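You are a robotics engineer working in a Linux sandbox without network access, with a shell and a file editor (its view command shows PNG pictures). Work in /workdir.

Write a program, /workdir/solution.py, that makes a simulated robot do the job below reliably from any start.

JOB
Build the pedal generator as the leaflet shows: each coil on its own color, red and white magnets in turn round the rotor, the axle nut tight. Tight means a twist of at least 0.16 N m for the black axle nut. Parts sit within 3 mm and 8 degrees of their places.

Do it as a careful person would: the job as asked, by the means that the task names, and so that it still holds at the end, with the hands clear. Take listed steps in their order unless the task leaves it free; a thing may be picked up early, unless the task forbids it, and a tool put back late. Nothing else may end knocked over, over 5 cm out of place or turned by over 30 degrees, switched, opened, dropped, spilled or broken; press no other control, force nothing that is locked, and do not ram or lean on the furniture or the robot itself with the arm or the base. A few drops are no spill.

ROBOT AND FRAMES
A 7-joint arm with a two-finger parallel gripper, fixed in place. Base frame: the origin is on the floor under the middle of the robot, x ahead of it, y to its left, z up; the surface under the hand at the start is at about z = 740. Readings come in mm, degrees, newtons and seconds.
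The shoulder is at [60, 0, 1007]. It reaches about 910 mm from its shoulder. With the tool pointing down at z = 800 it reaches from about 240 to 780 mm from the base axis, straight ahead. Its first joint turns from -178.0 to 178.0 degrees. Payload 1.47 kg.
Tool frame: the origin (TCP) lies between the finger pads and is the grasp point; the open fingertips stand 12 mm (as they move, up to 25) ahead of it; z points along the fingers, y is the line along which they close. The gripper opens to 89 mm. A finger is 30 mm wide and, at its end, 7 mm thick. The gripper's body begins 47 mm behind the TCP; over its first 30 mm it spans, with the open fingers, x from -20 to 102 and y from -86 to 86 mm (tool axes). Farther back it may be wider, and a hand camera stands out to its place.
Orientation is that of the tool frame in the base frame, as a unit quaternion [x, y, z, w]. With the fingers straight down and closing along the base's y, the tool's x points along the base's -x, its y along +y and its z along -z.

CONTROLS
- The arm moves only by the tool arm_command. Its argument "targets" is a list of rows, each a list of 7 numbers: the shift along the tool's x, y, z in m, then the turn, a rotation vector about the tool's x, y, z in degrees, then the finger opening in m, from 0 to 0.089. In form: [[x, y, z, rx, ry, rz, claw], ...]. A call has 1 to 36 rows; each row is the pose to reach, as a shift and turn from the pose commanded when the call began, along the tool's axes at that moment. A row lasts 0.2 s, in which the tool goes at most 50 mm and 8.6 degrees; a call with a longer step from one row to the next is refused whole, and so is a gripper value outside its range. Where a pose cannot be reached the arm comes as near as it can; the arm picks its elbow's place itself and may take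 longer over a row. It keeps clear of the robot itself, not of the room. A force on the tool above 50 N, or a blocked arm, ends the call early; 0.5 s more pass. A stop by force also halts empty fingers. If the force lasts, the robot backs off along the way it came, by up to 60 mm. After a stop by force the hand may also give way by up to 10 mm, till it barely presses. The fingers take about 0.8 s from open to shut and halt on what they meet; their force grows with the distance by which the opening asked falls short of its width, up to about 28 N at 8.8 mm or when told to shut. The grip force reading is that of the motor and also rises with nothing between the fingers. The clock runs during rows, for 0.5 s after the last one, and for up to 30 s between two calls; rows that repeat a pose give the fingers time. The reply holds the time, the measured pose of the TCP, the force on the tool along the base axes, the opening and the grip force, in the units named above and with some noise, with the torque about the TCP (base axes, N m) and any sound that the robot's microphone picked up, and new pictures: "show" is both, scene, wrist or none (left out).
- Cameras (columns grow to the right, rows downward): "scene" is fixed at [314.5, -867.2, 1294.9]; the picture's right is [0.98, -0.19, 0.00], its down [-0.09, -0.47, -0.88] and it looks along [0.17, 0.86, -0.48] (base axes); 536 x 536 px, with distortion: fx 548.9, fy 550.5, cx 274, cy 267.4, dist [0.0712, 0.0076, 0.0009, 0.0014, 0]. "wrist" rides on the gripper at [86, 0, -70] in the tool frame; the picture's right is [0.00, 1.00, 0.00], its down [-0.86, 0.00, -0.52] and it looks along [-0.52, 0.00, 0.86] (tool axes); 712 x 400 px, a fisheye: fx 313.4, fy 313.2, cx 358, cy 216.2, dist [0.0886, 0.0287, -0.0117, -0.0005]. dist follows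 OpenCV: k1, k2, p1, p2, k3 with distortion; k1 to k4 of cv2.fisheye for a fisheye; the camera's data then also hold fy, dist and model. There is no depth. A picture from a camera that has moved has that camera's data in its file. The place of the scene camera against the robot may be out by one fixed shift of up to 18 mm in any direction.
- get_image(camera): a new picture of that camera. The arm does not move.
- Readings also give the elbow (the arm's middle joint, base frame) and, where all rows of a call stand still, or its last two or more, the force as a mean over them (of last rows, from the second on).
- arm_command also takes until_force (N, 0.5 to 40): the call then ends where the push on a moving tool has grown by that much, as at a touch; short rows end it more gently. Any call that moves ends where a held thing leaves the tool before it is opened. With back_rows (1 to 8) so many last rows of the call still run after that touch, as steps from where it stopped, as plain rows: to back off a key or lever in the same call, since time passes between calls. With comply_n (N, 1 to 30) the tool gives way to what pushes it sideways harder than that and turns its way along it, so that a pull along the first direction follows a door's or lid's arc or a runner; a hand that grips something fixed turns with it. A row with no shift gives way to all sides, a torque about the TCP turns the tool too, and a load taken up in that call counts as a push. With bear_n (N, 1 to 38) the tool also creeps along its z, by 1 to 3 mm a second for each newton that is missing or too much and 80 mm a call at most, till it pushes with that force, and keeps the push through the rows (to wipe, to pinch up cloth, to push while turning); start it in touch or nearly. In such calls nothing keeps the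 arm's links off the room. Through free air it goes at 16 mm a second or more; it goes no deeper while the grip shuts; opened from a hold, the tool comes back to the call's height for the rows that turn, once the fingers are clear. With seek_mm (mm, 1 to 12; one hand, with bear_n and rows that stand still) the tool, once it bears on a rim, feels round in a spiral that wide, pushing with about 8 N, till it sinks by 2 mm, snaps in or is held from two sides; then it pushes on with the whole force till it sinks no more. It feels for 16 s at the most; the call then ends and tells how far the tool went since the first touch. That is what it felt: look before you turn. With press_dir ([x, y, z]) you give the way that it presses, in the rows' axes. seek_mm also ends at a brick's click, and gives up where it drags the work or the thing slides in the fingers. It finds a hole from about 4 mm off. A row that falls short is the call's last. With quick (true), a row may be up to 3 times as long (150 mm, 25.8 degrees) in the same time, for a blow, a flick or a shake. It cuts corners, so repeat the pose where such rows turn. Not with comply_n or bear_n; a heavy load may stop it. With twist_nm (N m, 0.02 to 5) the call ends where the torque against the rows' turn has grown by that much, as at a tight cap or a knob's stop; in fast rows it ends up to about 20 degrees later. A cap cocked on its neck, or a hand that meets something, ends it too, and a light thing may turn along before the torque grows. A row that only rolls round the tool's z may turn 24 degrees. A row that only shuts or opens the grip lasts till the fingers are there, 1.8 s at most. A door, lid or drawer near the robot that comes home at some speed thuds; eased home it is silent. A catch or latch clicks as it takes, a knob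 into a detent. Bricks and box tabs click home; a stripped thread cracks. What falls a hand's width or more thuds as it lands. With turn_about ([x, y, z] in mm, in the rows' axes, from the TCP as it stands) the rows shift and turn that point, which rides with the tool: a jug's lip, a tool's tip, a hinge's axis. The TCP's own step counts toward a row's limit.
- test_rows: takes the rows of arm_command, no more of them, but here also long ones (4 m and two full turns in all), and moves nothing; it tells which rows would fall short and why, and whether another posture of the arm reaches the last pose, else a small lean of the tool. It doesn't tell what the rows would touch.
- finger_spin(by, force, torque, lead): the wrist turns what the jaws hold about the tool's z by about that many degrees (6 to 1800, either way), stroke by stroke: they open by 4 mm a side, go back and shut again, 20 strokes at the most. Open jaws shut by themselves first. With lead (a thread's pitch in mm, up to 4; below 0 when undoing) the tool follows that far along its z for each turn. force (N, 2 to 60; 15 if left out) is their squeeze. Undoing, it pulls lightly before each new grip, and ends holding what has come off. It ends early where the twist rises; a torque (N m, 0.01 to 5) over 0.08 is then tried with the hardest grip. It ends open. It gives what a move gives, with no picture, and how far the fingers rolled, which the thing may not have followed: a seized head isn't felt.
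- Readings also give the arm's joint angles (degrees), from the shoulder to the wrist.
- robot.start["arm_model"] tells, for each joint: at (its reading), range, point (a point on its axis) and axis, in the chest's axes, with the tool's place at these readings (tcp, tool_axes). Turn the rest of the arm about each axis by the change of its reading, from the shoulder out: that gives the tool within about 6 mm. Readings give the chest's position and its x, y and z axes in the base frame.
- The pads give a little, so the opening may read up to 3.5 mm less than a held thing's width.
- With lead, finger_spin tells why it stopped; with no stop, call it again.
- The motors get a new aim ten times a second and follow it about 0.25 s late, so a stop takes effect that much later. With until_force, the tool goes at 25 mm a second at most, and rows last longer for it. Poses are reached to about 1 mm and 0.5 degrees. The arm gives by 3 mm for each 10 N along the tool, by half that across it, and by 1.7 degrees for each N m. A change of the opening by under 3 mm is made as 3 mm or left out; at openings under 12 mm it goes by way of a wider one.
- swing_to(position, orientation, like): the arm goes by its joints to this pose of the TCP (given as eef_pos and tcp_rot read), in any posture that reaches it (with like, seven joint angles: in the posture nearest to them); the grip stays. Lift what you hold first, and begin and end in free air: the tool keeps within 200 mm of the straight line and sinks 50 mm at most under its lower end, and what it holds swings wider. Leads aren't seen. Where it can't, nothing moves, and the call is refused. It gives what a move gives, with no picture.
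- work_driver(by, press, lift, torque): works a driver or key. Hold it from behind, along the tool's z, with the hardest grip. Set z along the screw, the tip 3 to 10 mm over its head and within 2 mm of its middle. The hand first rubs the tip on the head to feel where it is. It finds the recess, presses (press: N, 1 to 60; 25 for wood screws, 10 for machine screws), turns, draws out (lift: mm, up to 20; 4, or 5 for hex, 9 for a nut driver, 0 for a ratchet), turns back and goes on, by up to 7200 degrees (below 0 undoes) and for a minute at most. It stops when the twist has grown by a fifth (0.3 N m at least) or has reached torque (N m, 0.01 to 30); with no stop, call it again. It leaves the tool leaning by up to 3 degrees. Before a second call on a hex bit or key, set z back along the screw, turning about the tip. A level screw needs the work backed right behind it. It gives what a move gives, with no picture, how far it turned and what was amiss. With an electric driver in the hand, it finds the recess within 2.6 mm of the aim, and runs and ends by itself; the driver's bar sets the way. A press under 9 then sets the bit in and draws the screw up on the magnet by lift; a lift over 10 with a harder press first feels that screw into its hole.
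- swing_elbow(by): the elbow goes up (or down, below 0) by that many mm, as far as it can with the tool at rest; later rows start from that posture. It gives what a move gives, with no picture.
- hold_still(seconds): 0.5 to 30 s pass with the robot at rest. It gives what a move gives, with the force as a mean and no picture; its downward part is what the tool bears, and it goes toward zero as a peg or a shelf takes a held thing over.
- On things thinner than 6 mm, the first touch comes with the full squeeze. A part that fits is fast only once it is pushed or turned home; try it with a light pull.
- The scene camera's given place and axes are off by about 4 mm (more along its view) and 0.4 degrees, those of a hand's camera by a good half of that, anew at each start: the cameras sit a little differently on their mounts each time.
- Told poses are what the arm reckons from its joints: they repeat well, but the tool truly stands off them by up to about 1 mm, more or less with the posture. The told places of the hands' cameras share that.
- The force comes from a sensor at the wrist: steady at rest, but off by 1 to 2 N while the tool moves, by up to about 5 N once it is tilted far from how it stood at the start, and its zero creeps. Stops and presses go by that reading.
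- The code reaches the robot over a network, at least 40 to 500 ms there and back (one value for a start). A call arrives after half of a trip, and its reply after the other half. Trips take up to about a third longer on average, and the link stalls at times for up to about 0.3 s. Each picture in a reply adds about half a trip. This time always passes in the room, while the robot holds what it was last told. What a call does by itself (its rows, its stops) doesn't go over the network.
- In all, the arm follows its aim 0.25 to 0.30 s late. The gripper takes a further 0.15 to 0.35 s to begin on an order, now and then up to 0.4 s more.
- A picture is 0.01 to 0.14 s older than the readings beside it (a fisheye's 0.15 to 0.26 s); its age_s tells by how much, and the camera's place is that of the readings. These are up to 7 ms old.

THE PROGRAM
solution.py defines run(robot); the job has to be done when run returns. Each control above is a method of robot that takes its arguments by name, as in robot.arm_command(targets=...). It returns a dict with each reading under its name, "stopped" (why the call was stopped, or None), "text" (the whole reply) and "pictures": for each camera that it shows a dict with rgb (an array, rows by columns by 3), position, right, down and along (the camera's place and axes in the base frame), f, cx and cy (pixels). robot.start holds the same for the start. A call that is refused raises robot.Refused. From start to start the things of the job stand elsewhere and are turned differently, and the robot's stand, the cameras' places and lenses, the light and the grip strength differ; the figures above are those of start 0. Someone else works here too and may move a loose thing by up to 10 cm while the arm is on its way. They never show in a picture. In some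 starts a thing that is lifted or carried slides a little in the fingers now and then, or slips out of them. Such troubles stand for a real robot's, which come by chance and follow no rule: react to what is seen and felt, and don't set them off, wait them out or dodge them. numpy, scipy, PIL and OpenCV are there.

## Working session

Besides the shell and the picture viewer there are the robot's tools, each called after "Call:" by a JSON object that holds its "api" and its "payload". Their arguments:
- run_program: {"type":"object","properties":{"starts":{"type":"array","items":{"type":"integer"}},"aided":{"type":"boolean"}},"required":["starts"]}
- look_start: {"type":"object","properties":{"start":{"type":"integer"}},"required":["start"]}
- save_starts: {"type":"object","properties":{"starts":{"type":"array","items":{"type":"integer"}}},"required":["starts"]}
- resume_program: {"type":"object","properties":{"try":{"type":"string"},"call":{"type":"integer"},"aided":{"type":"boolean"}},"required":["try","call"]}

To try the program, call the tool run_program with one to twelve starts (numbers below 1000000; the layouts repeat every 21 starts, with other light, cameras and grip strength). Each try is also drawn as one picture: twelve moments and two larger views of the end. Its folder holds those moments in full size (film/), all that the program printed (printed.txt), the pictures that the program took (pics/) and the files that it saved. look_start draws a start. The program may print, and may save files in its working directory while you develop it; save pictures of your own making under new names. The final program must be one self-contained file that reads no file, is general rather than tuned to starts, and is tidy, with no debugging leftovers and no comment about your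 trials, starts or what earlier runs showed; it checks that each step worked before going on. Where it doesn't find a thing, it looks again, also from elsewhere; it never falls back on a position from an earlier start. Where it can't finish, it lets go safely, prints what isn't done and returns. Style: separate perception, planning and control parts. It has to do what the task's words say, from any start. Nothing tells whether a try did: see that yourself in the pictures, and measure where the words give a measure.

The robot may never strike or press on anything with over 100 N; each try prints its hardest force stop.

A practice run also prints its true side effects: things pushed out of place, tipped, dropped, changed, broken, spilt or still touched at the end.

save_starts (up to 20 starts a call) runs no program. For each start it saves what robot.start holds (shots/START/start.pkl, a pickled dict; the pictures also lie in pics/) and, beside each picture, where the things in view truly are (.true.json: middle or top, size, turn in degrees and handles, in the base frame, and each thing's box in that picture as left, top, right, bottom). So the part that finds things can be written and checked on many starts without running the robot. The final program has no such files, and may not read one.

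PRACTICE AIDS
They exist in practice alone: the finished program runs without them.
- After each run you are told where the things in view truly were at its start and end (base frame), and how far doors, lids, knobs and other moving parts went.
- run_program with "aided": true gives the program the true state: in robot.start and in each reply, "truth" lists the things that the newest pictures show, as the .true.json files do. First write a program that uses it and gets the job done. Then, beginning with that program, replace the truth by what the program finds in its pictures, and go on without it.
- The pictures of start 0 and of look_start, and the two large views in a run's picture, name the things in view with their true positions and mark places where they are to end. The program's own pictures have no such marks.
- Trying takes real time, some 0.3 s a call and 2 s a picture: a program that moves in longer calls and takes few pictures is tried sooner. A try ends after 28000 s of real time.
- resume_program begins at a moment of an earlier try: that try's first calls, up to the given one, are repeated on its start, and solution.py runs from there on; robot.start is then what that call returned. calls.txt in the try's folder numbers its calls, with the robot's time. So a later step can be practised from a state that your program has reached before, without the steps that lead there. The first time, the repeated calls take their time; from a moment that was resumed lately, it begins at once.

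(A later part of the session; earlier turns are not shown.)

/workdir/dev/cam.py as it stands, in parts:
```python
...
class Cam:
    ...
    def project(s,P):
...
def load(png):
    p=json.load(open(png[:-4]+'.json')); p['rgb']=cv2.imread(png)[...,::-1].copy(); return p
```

View /tmp/a.png

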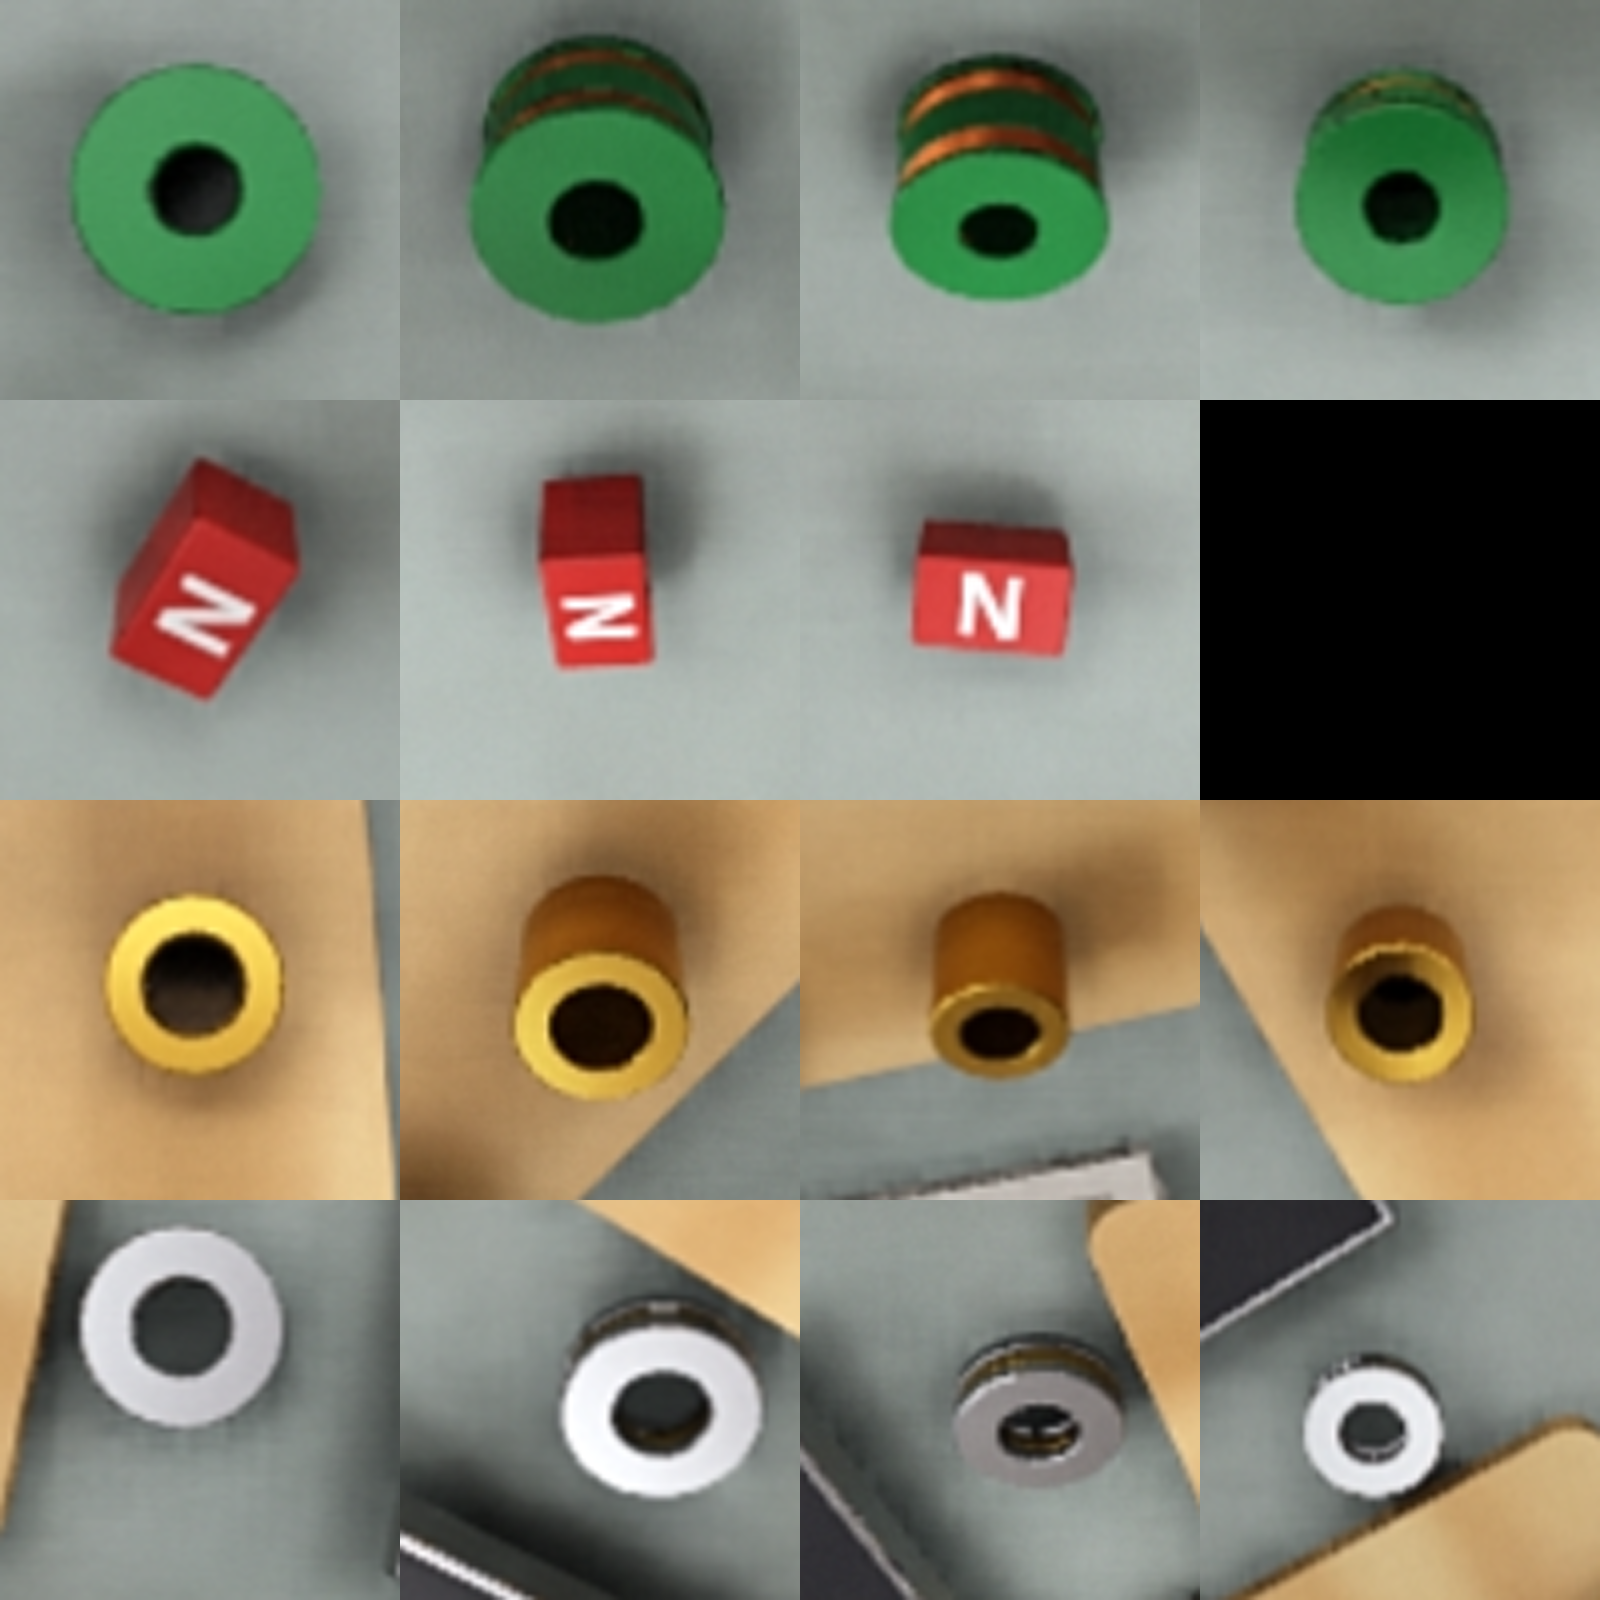

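View /tmp/b.png

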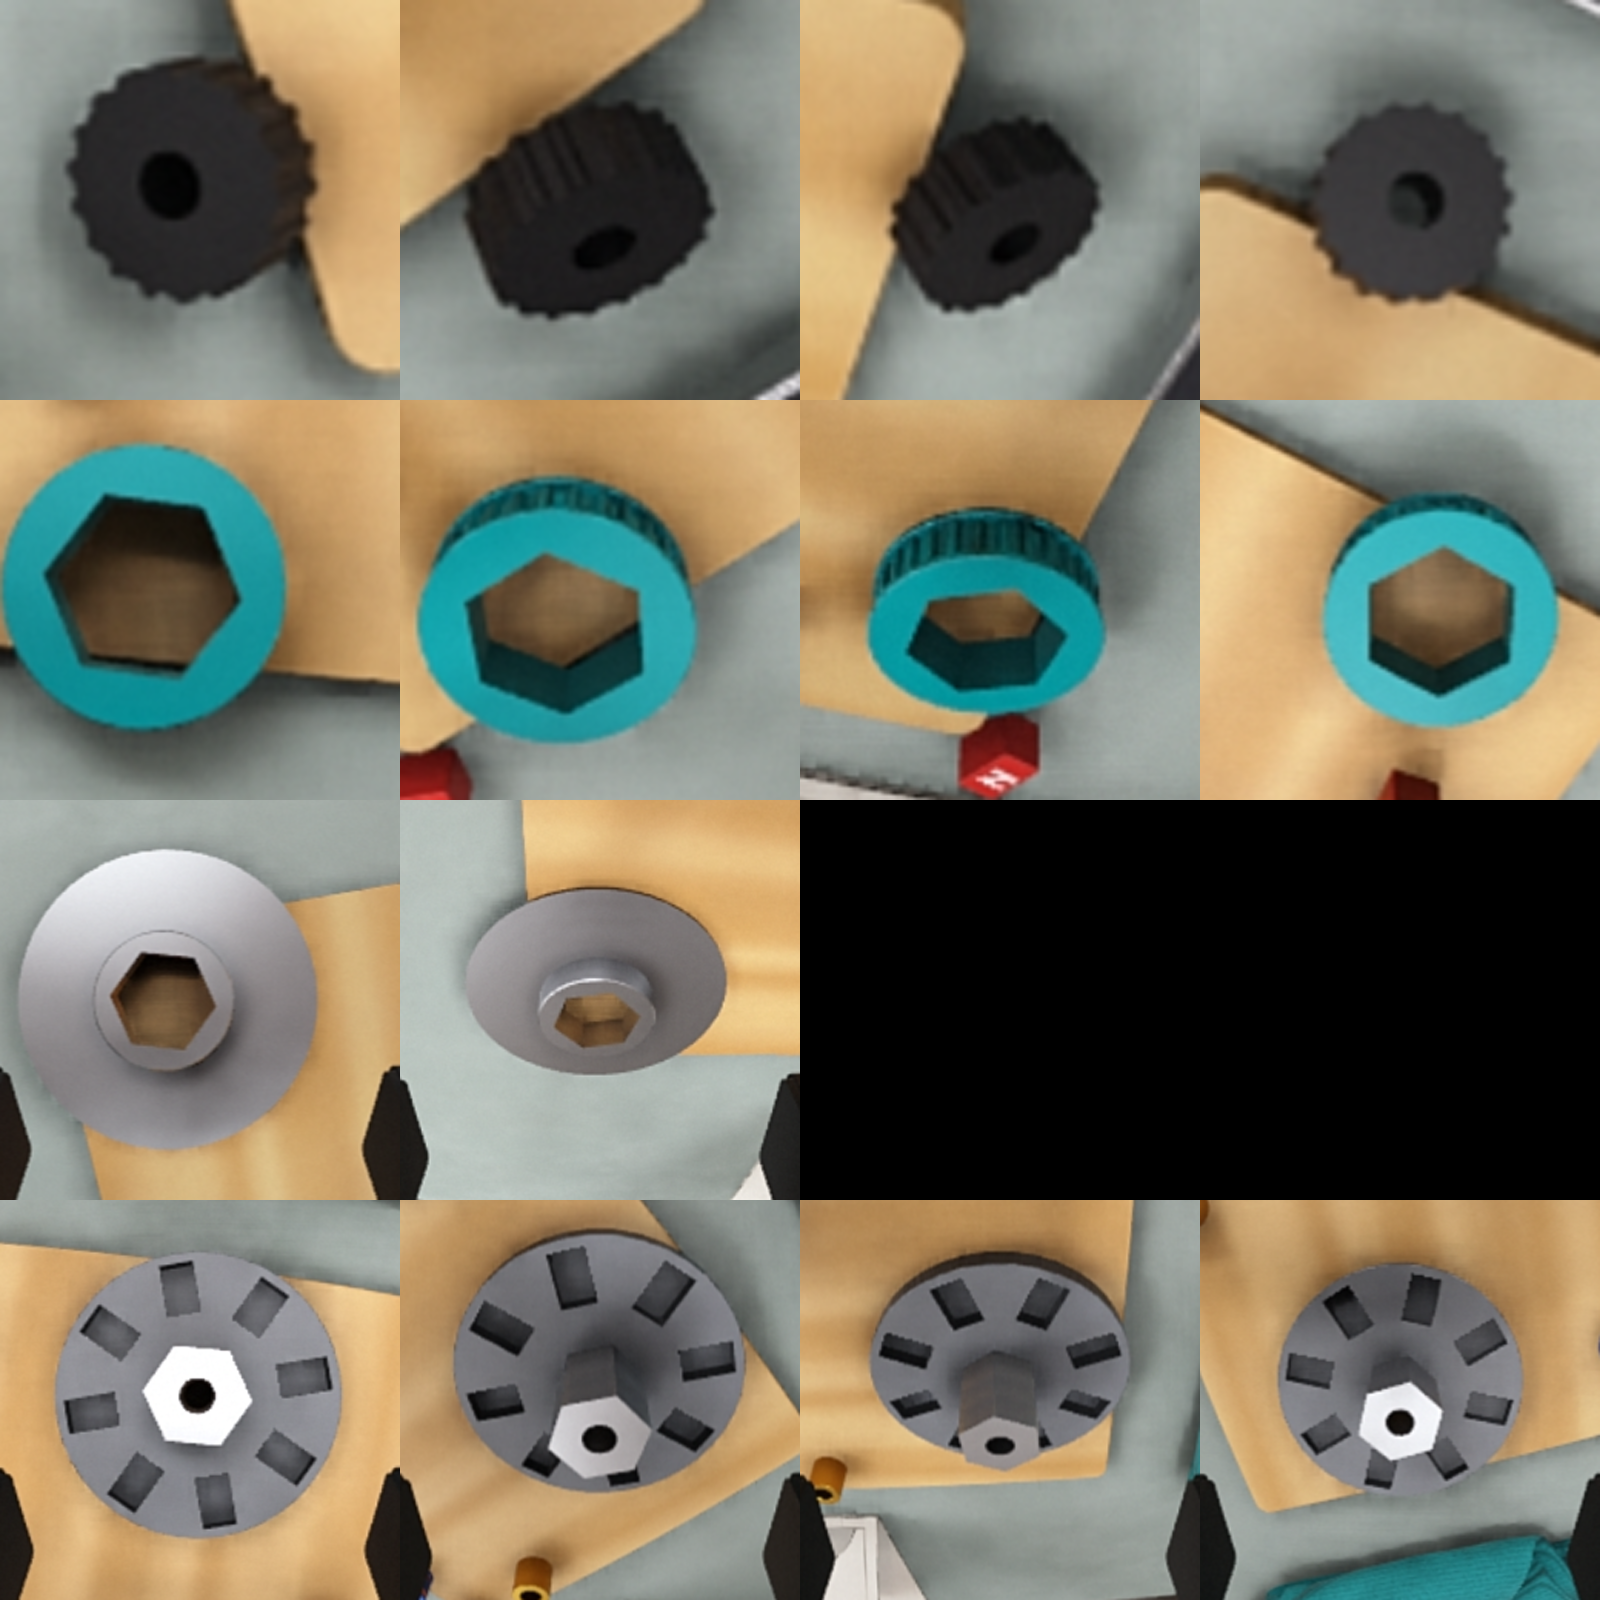

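View /tmp/c.png

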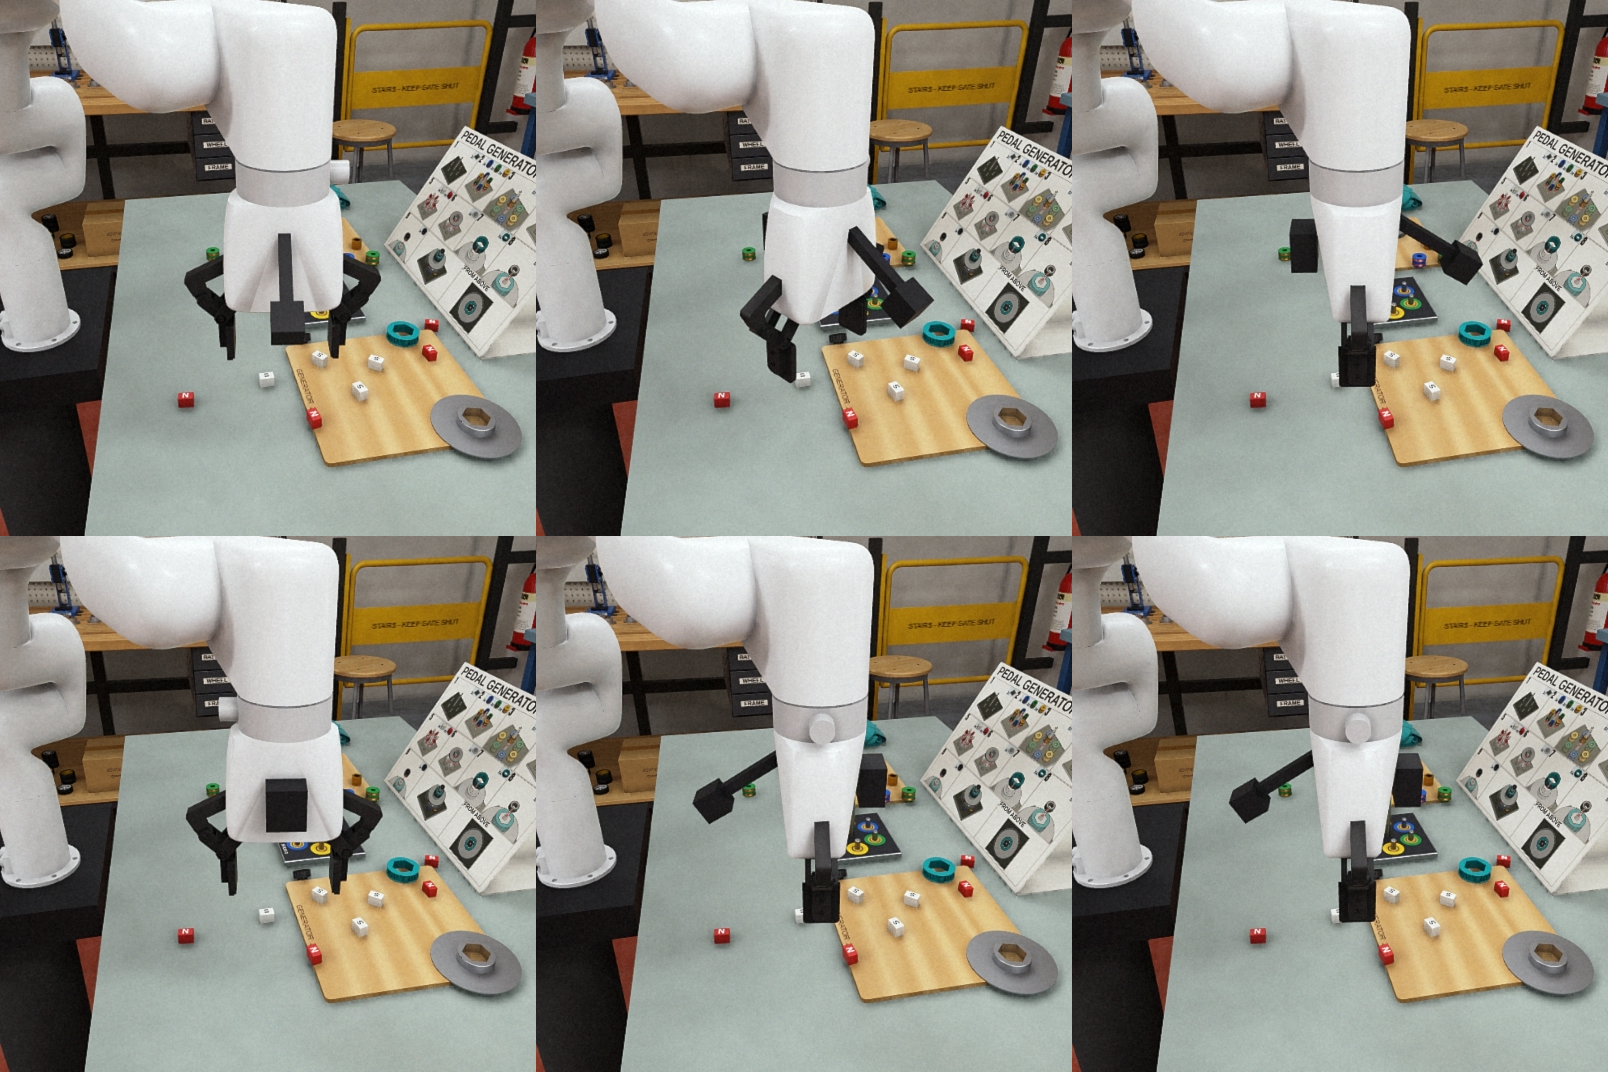

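```bash
cd /workdir/dev; python3 - <<'E'
from cam import *
from scipy.spatial.transform import Rotation as Ro
L=pickle.load(open('log0.pkl','rb'))
def rect(i,ax,off,rng,zr,s):
    t,r,p=L[i]; R=Ro.from_quat(r['tcp_rot']).as_matrix(); c=Cam(p)
    u,z=np.meshgrid(np.arange(*rng,1/s),np.arange(*zr,1/s)); P=np.zeros(u.shape+(3,)); P[...,ax]=u; P[...,2]=z; P[...,1-ax]=off
    uv=c.project(P@R.T+r['eef_pos']).astype('f4'); im=cv2.remap(p['rgb'],uv[...,0],uv[...,1],cv2.INTER_CUBIC)
    im=(255*(im/255.)**.6).astype('u1')
    for g in range(rng[0],rng[1],20): x=int((g-rng[0])*s); im[:,x]=(im[:,x]//2+[127,0,0]); cv2.putText(im,str(g),(x+2,12),0,.35,(0,0,255))
    for g in range(zr[0],zr[1],20): x=int((g-zr[0])*s); im[x]=(im[x]//2+[127,0,0]); cv2.putText(im,str(g),(2,x-2),0,.35,(0,0,255))
    return im
cv2.imwrite('/tmp/a.png',np.vstack([np.hstack([rect(39,0,0,(-80,120),(-200,40),3),rect(41,0,0,(-80,120),(-200,40),3),rect(37,1,0,(-100,100),(-200,40),3)])])[...,::-1])
F=[p['rgb'][200:,106:606] for t,r,p in L if t=='fing']; print([r['gripper_width'] for t,r,p in L if t=='fing'])
F=[(255*(f/255.)**.5).astype('u1') for f in F]+[F[0]*0]*2
cv2.imwrite('/tmp/b.png',np.vstack([np.hstack(F[i:i+3]) for i in (0,3,6)])[...,::-1])
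S=[cv2.resize(p['rgb'][:,156:556],None,fx=1.3,fy=1.3,interpolation=cv2.INTER_CUBIC) for t,r,p in L if t=='stator']
cv2.imwrite('/tmp/c.png',np.vstack([np.hstack(S[i:i+4]) for i in (0,4)])[...,::-1])
E
```

```text
[88.7, 60.0, 40.1, 30.0, 22.0, 14.1, 0.0]
```

View /tmp/a.png

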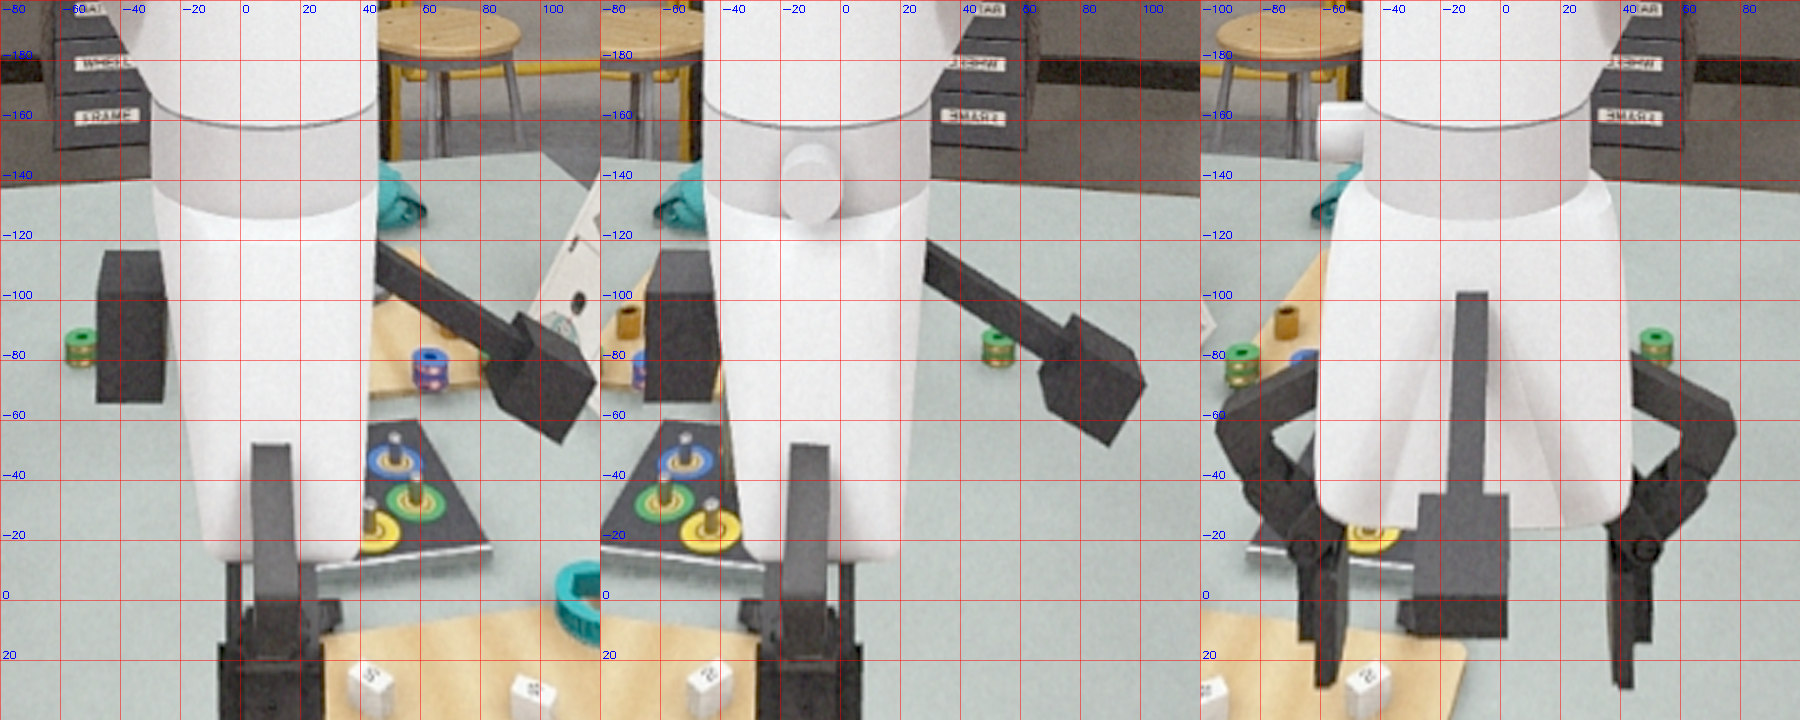

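View /tmp/b.png

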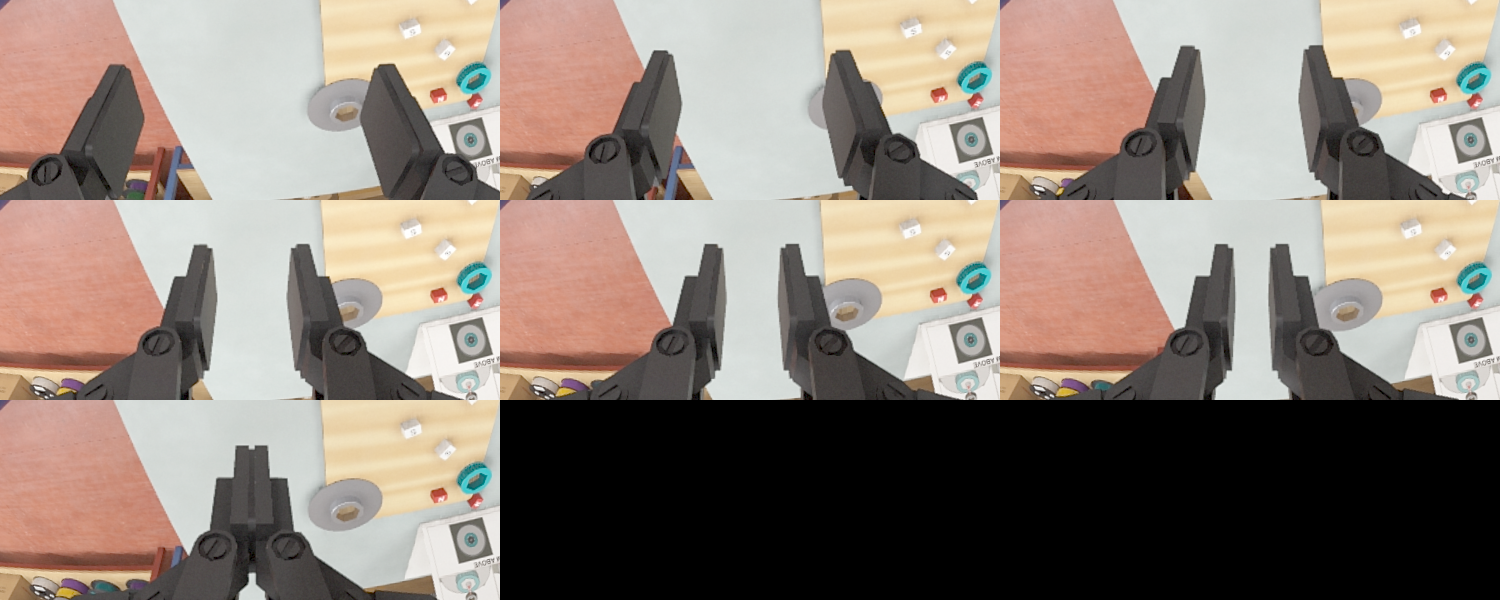

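View /tmp/c.png

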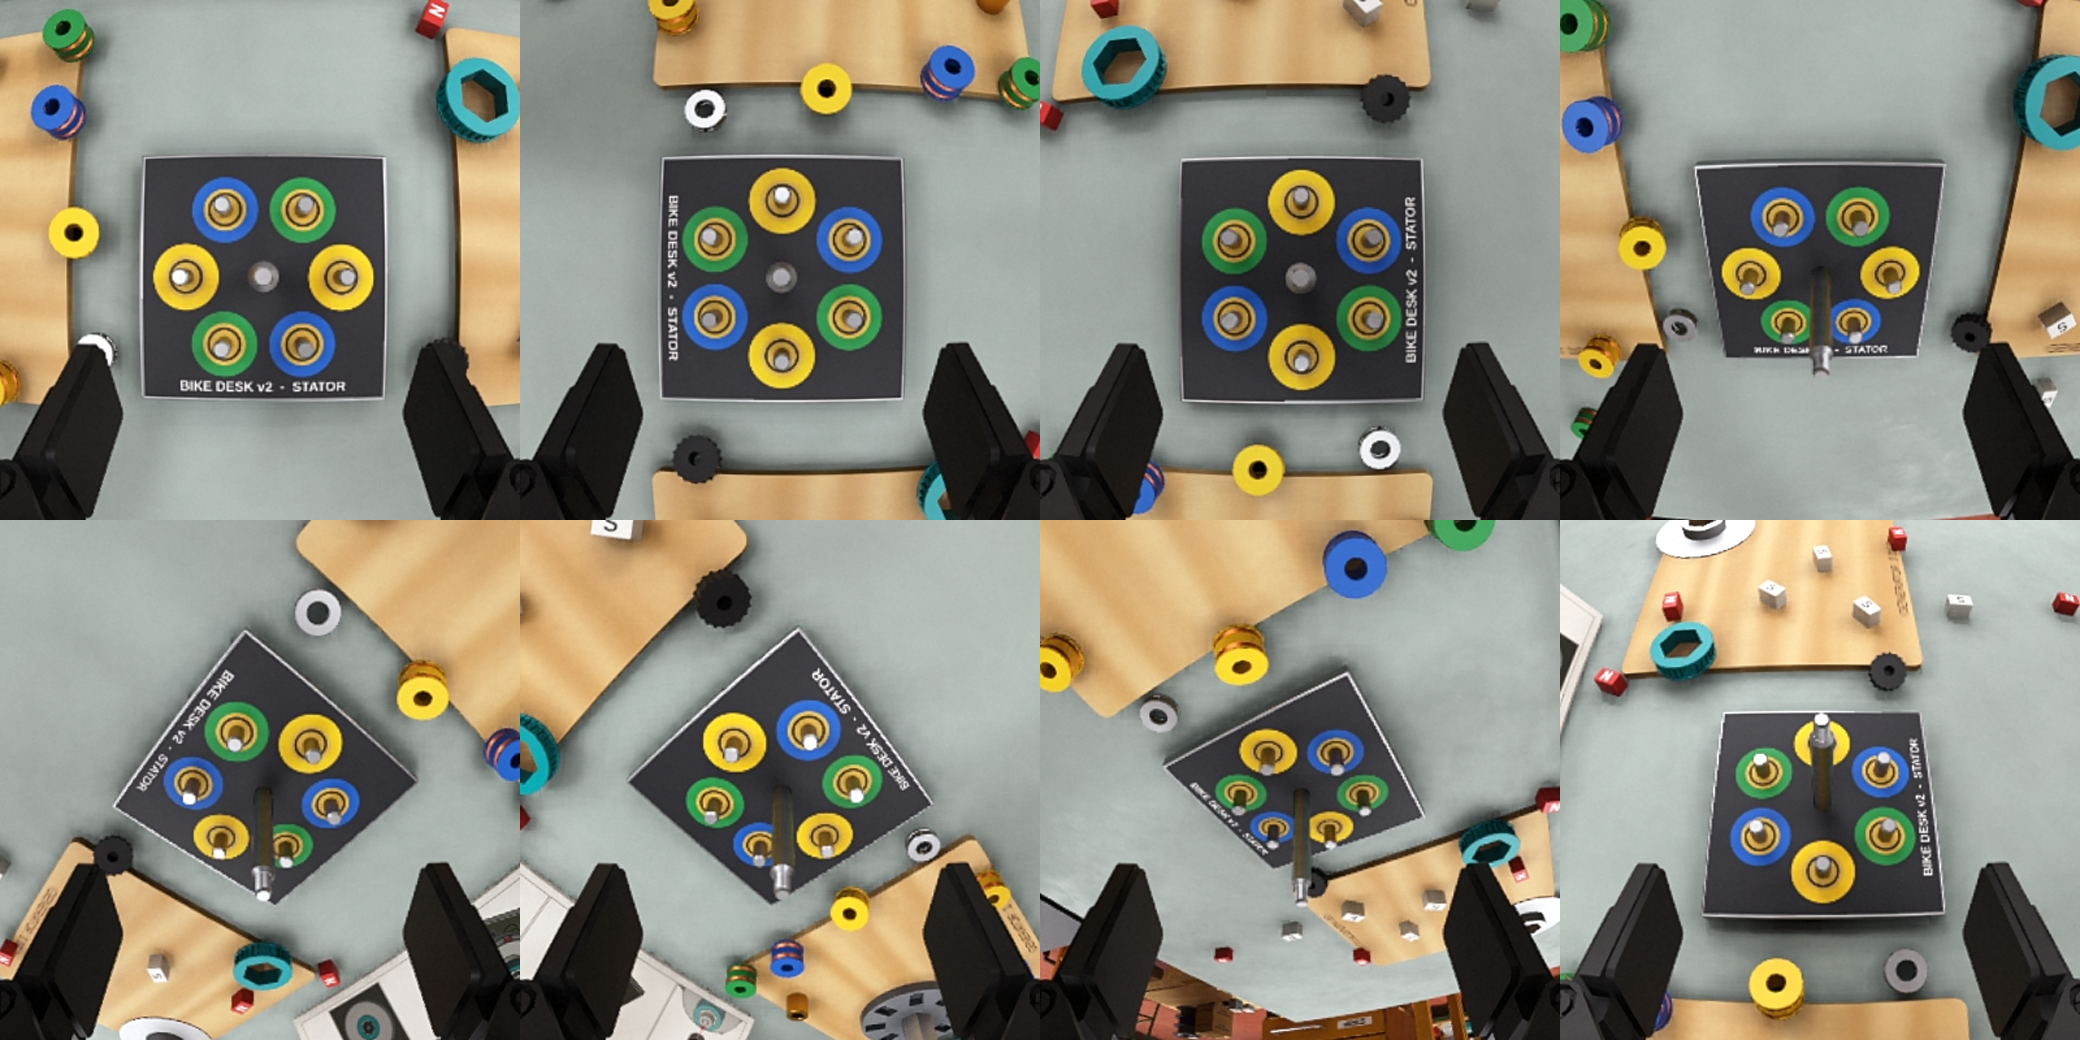

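```bash
cd /workdir/dev
cat > geo.py <<'E'
import numpy as np
import cv2
from scipy.spatial.transform import Rotation

UP = np.array([0.0, 0.0, 1.0])


def frame(origin=(0, 0, 0), axes=None):
    """A rigid pose as a 4 x 4 matrix."""
    pose = np.eye(4)
    pose[:3, 3] = origin
    if axes is not None:
        pose[:3, :3] = axes
    return pose


def turn(axis, degrees):
    """A pure rotation about 'x', 'y', 'z' or a unit vector."""
    axis = np.eye(3)["xyz".index(axis)] if isinstance(axis, str) else np.asarray(axis)
    return frame(axes=cv2.Rodrigues(axis * np.radians(degrees))[0])


def shift(x=0.0, y=0.0, z=0.0):
    return frame((x, y, z))


def invert(pose):
    return frame(-pose[:3, :3].T @ pose[:3, 3], pose[:3, :3].T)


def carry(pose, points):
    return np.asarray(points) @ pose[:3, :3].T + pose[:3, 3]


def unit(v):
    return v / (np.linalg.norm(v, axis=-1, keepdims=True) + 1e-12)


def nudge(pose, step):
    """The pose shifted by step[:3] and turned about its own origin by step[3:] (radians)."""
    return frame(pose[:3, 3] + step[:3], cv2.Rodrigues(np.asarray(step[3:], float))[0] @ pose[:3, :3])


def difference(pose, other):
    """The step that nudges `other` onto `pose`."""
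    return np.r_[pose[:3, 3] - other[:3, 3], Rotation.from_matrix(pose[:3, :3] @ other[:3, :3].T).as_rotvec()]


def angle_between(a, b):
    return np.degrees(np.arccos(np.clip(unit(a) @ unit(b), -1, 1)))


def azimuth(v):
    return np.degrees(np.arctan2(v[1], v[0]))


def wrap(degrees, period=360):
    return (degrees + period / 2) % period - period / 2


class Solid:
    """A box, or a cylinder along its z, given by its pose and half sizes."""

    def __init__(self, pose, half, round_=False):
        self.pose, self.half, self.round = pose, np.asarray(half, float), round_

    def moved(self, pose):
        return Solid(pose @ self.pose, self.half, self.round)

    def local(self, points):
        return (points - self.pose[:3, 3]) @ self.pose[:3, :3]

    def distance(self, points):
        q = np.abs(self.local(points))
        if self.round:
            q = np.stack([np.hypot(q[..., 0], q[..., 1]), q[..., 2]], -1) - self.half[1:]
        else:
            q = q - self.half
        return np.linalg.norm(np.maximum(q, 0), axis=-1) + np.minimum(q.max(-1), 0)

    def hides(self, points, eye, margin):
        """Which of the points this solid, grown by the margin, hides from the eye."""
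        start = self.local(points)
        way = self.local(eye) - start + 1e-9
        half = np.maximum(self.half + margin, 0.01)
        a, b = (-half - start) / way, (half - start) / way
        enter, leave = np.minimum(a, b).max(-1), np.maximum(a, b).min(-1)
        if self.round:
            square = (way[..., :2] ** 2).sum(-1)
            middle = -(start[..., :2] * way[..., :2]).sum(-1) / square
            root = np.sqrt(np.maximum(middle ** 2 - ((start[..., :2] ** 2).sum(-1) - half[0] ** 2) / square, 0))
            enter, leave = np.maximum(enter, middle - root), np.minimum(leave, middle + root)
        return np.maximum(enter, 0) < np.minimum(leave, 1)


def box(low, high):
    low, high = np.array(low, float), np.array(high, float)
    return Solid(frame((low + high) / 2), np.abs(high - low) / 2)


def cylinder(radius, z0, z1, x=0.0, y=0.0):
    return Solid(shift(x, y, (z0 + z1) / 2), (radius, radius, abs(z1 - z0) / 2), True)


def regular_polygon(corners, radius, phase=0.0):
    angles = np.radians(phase) + np.arange(corners) * 2 * np.pi / corners
    return radius * np.stack([np.cos(angles), np.sin(angles)], 1)


def hexagon(across_flats):
    """A hexagon with corners on the x axis and flats facing along y."""
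    return regular_polygon(6, across_flats / np.sqrt(3))


def rectangle(length, width, x=0.0, bearing=0.0):
    corners = np.array([[1, 1], [-1, 1], [-1, -1], [1, -1]]) * (length / 2, width / 2) + (x, 0)
    return corners @ turn("z", bearing)[:2, :2].T
E
cat > shp.py <<'E'
class Shape:
    """A part's solids, and its edges as samples: point, tangent and the normals of the two faces that meet there."""

    def __init__(self, spacing=2.5):
        self.spacing = spacing
        self.edges = np.zeros((0, 4, 3))
        self.solids, self.barrels = [], []

    def add_edges(self, *columns):
        self.edges = np.vstack([self.edges, np.stack(np.broadcast_arrays(*columns), 1)])

    def circle(self, radius, z, face=UP, rim=False, at=(0, 0)):
        """A circle on a flat face, or (rim) between that face and a barrel, or (no face) painted on a barrel."""
        count = int(np.clip(2 * np.pi * round(radius) / self.spacing, 16, 72))
        out = np.c_[regular_polygon(count, 1), np.zeros(count)]
        first = out if face is None else face
        self.add_edges(out * radius + (*at, z), np.cross(UP, out), first, out if rim else first)

    def line(self, start, end, face, other):
        count = max(3, int(round(np.linalg.norm(end - start)) / self.spacing))
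        along = np.linspace(0, 1, count + 2)[1:-1, None]
        self.add_edges(start + along * (end - start), unit(end - start), face, other)

    def outline(self, corners, z, face=UP, rim=False):
        corners = np.c_[corners, np.full(len(corners), z)]
        for start, end in zip(corners, np.roll(corners, -1, 0)):
            self.line(start, end, face, unit(np.cross(end - start, UP)) if rim else face)

    def barrel(self, radius, z0, z1, at=(0, 0), top=True, foot=True):
        self.solids.append(cylinder(radius, z0, z1, *at))
        self.barrels.append((np.array([*at, 0.0]), radius, z0, z1))
        if top:
            self.circle(radius, z1, UP, True, at)
        if foot:
            self.circle(radius, z0, -UP, True, at)

    def prism(self, corners, z0, z1, foot=True):
        self.outline(corners, z1, UP, True)
        if foot:
            self.outline(corners, z0, -UP, True)
        flat = np.c_[corners, np.zeros(len(corners))]
        sides = unit(np.cross(np.roll(flat, -1, 0) - flat, UP))
        for corner, side, other in zip(flat, sides, np.roll(sides, 1, 0)):
            self.line(corner + z0 * UP, corner + z1 * UP, side, other)

    def visible(self, eye):
        """Points and tangents of the edges and barrel outlines that an eye (in the shape's frame) sees."""
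        sight = unit(eye - self.edges[:, 0])
        facing = np.maximum((self.edges[:, 2] * sight).sum(1), (self.edges[:, 3] * sight).sum(1))
        points, tangents = [self.edges[facing > 0.17, 0]], [self.edges[facing > 0.17, 1]]
        for centre, radius, z0, z1 in self.barrels:
            away = np.hypot(*(eye - centre)[:2])
            if away > max(1.5 * radius, 0.3 * abs(eye[2] - z1)):
                heights = np.linspace(z0, z1, int((z1 - z0) / self.spacing) + 2)[1:-1, None]
                for side in (-1, 1):
                    angle = np.arctan2(*(eye - centre)[1::-1]) + side * np.arccos(radius / away)
                    points.append(centre + radius * np.array([np.cos(angle), np.sin(angle), 0]) + heights * UP)
                    tangents.append(np.tile(UP, (len(heights), 1)))
        points, tangents = np.vstack(points), np.vstack(tangents)
        if len(self.solids) > 1:
            seen = ~np.any([solid.hides(points, eye, -0.4) for solid in self.solids], 0)
            points, tangents = points[seen], tangents[seen]
        return points, tangents
E
cat > vw.py <<'E'
def fingertip(opening):
    """How far the fingertips stand ahead of the TCP; the fingers swing on links of 55 mm."""
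    return np.sqrt(55.0 ** 2 - (opening / 2 - 9.0) ** 2) - 30.0


def finger_solids(opening):
    tip, inner, solids = fingertip(opening), opening / 2, []
    for side in (-1, 1):
        solids += [box((-15.5, side * inner, tip - 16), (15.5, side * (inner + 7), tip)),
                   box((-15.5, side * inner, tip - 62), (15.5, side * (inner + 13), tip - 15)),
                   box((-16, side * inner, tip - 85), (16, side * (inner + 22), tip - 40)),
                   box((-8, side * inner, tip - 100), (8, side * (inner + 42), tip - 52))]
    return solids


class View:
    """One picture of the wrist camera, with the lens model and the hand that stands in its way."""

    def __init__(self, picture, tool, opening):
        self.rgb = np.asarray(picture["rgb"])
        self.image = cv2.GaussianBlur(self.rgb.astype(np.float32), (0, 0), 0.7)
        self.focal = np.array([picture["f"], picture["fy"]])
        self.centre = np.array([picture["cx"], picture["cy"]])
        self.lens = np.asarray(picture["dist"], float)
        axes = Rotation.from_matrix(np.array([picture[k] for k in ("right", "down", "along")]).T).as_matrix()
        self.told = frame(picture["position"], axes)
        self.told_tool, self.opening = tool, opening
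        self.remount(np.eye(4))

    def remount(self, correction):
        """Applies a correction of the camera's seat on the hand."""
        self.pose = self.told @ correction
        self.eye = self.pose[:3, 3]
        self.fingers = [solid.moved(self.told_tool) for solid in finger_solids(self.opening)]

    def bend(self, angle):
        a2, k = angle * angle, self.lens
        return angle * (1 + a2 * (k[0] + a2 * (k[1] + a2 * (k[2] + a2 * k[3]))))

    def project(self, points):
        q = (points - self.eye) @ self.pose[:3, :3]
        off = np.hypot(q[..., 0], q[..., 1]) + 1e-9
        angle = np.minimum(np.arctan2(off, q[..., 2]), 1.4)
        return q[..., :2] * (self.bend(angle) / off)[..., None] * self.focal + self.centre

    def rays(self, pixels):
        q = (np.asarray(pixels, float) - self.centre) / self.focal
        bent = np.linalg.norm(q, axis=-1, keepdims=True) + 1e-9
        table = np.linspace(0, 1.4, 400)
        angle = np.interp(bent, self.bend(table), table)
        return np.concatenate([q / bent * np.sin(angle), np.cos(angle)], -1) @ self.pose[:3, :3].T

    def on_level(self, pixels, z):
        rays = self.rays(pixels)
        return self.eye + rays * (z - self.eye[2]) / np.minimum(rays[..., 2:], -1e-3)

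    def shows(self, points, blockers=()):
        pixels = self.project(points)
        seen = np.all((pixels > 3) & (pixels < np.array(self.rgb.shape[1::-1]) - 4), -1)
        seen &= np.linalg.norm((pixels - self.centre) / self.focal, axis=-1) < 1.15
        for solid in (*self.fingers, *blockers):
            seen &= ~solid.hides(points, self.eye, 1.2)
        return seen

    def sample(self, image, pixels):
        flat = pixels.reshape(len(pixels), -1, 2).astype(np.float32)
        values = cv2.remap(image, flat, None, cv2.INTER_LINEAR, borderMode=cv2.BORDER_REPLICATE)
        return values.reshape(pixels.shape[:-1] + image.shape[2:])

    def outline(self, shape, pose, blockers=()):
        """The shape's visible edge samples: their points (shape's frame), pixels and normals in the picture."""
        points, tangents = shape.visible(carry(invert(pose), self.eye))
        seen = self.shows(carry(pose, points), blockers)
        points, tangents = points[seen], tangents[seen]
        pixels = self.project(carry(pose, points))
        along = unit(self.project(carry(pose, points + 0.2 * tangents)) - pixels)
        return points, pixels, along[:, ::-1] * (1, -1)

    def find_edges(self, pixels, normals, reach):
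        """For each sample, the offset along its normal to the likeliest edge within reach, and its strength."""
        steps = np.arange(-np.ceil(2 * reach) - 2, np.ceil(2 * reach) + 3) / 2
        grid = pixels[:, None, None] + normals[:, None, None] * steps[:, None, None] \
            + (normals[:, ::-1] * (1, -1))[:, None, None] * np.array([-1.2, 0, 1.2])[:, None]
        profile = self.sample(self.image, grid).mean(2)
        slope = np.linalg.norm(profile[:, 2:] - profile[:, :-2], axis=-1)
        before, here, after = slope[:, :-2], slope[:, 1:-1], slope[:, 2:]
        strength = here / (here + 10) * ((here >= before) & (here > after))
        best = np.argmax(strength * np.exp(-(steps[2:-2] / reach) ** 2), 1)
        pick = np.arange(len(best)), best
        fine = (after - before)[pick] / np.maximum(4 * (2 * here - before - after)[pick], 1e-3)
        return steps[2:-2][best] + np.clip(fine, -0.25, 0.25), strength[pick]
E
cat > meas.py <<'E'
import pickle,sys
for f in ('geo','shp','vw'): exec(open(f'/workdir/dev/{f}.py').read())
from scipy.optimize import least_squares
np.set_printoptions(suppress=True,precision=2,linewidth=170)
L=pickle.load(open('log0.pkl','rb'))
def toolpose(r): return frame(r['eef_pos'],Rotation.from_quat(r['tcp_rot']).as_matrix())
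V={}
for t,r,p in L:
    if t not in('hand',): V.setdefault(t,[]).append(View(p,toolpose(r),r['gripper_width']))
def draw(v,shape,pose,w=60,size=420):
    c=v.project(pose[:3,3]); s=size/(2*w)
    M=np.array([[s,0,size/2-s*c[0]],[0,s,size/2-s*c[1]]]); im=cv2.warpAffine(v.rgb,M,(size,size),flags=cv2.INTER_CUBIC)
    im=(255*(im/255.)**.7).astype('u1')
    for u in v.outline(shape,pose)[1]: cv2.circle(im,tuple(((u*s+M[:,2])*16).astype(int)),16,(255,0,255),-1,cv2.LINE_AA,4)
    return im
def stator(z=748,R=48,r=20):
    s=Shape()
    for at in regular_polygon(6,R): s.circle(r,z,at=at)
    s.solids=[cylinder(6.5,748,848)]+[cylinder(5.5,748,770,*at) for at in regular_polygon(6,R)]
    return s
if __name__=='__main__':
  vs=V['stator']; f0=vs[0].focal.copy(); c0=vs[0].centre.copy()
  for mode in (0,1):
    def setx(x):
        for v in vs:
            v.remount(nudge(np.eye(4),np.r_[x[6:9],np.radians(x[9:12])])); v.focal=f0*(1+x[12]/100*mode); v.centre=c0+x[13:15]*mode
        return shift(x[0],x[1])@turn('z',x[2]),x[3],x[4],x[5]
    x=np.r_[550,-15,-90,748,48,20,np.zeros(9)]
    for reach in (6,4,2,1.5,1.5):
        pose,z,R,r=setx(x); M=[]
        for v in vs:
            P,px,n=v.outline(stator(z,R,r),pose); d,w=v.find_edges(px,n,reach)
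            C=regular_polygon(6,1); C=C[np.argmax(P[:,:2]@C.T,1)]; M.append((v,C,(P[:,:2]-C*R)/r,px+n*d[:,None],n,w))
        def res(x):
            pose,z,R,r=setx(x)
            return np.concatenate([((v.project(carry(pose,np.c_[C*R+U*r,np.full(len(C),z)]))-t)*n).sum(1)*w for v,C,U,t,n,w in M]+[x[6:9]*.05,x[12:]*.01])
        o=least_squares(res,x,loss='cauchy',f_scale=reach/4); x=o.x
    print(x,np.median(np.abs(o.fun)))
    pose,z,R,r=setx(x)
    for v,C,U,t,n,w in M:
        o=least_squares(lambda y:((v.project(carry(pose,np.c_[C*R+U*r,np.full(len(C),z)])+y)-t)*n).sum(1)*w,np.zeros(3),loss='cauchy',f_scale=.4); print('  ',o.x,np.median(np.abs(o.fun)))
    if mode==0: pickle.dump(x,open('cal0.pkl','wb'))
E
python3 meas.py
```

```text
[549.4  -14.7  -89.67 753.46  46.21  19.63   0.72   1.23  -3.2   -0.07  -0.09  -0.15   0.     0.     0.  ] 0.12345487432760428
   [-0.23  0.23 -0.13] 0.0669220018062502
   [0.16 0.11 0.04] 0.05945585829648675
   [0.01 0.05 0.2 ] 0.058503669685554135
   [-0.01 -0.17 -0.07] 0.07085036686332614
   [-0.1  -0.02  0.09] 0.07441386581403434
   [-0.21 -0.02 -0.15] 0.08527626782840025
   [-0.09 -0.55 -0.31] 0.08822100608530282
   [ 0.24 -0.05  0.06] 0.06826180324736866
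[549.4  -14.69 -89.69 753.46  47.13  20.02   0.74   1.21  -1.89   0.55   0.02  -0.12  -2.41   0.58  -3.38] 0.12020447087632309
   [-0.21  0.2  -0.11] 0.06106719688781935
   [0.15 0.12 0.02] 0.06011683786145876
   [0.02 0.05 0.2 ] 0.05615114433092526
   [-0.01 -0.15 -0.05] 0.07343669522132436
   [-0.11 -0.01  0.13] 0.07490499242266911
   [-0.23 -0.03 -0.14] 0.09429180428777652
   [-0.07 -0.52 -0.27] 0.09194034259780316
   [ 0.23 -0.08 -0.02] 0.08653117765171697
```

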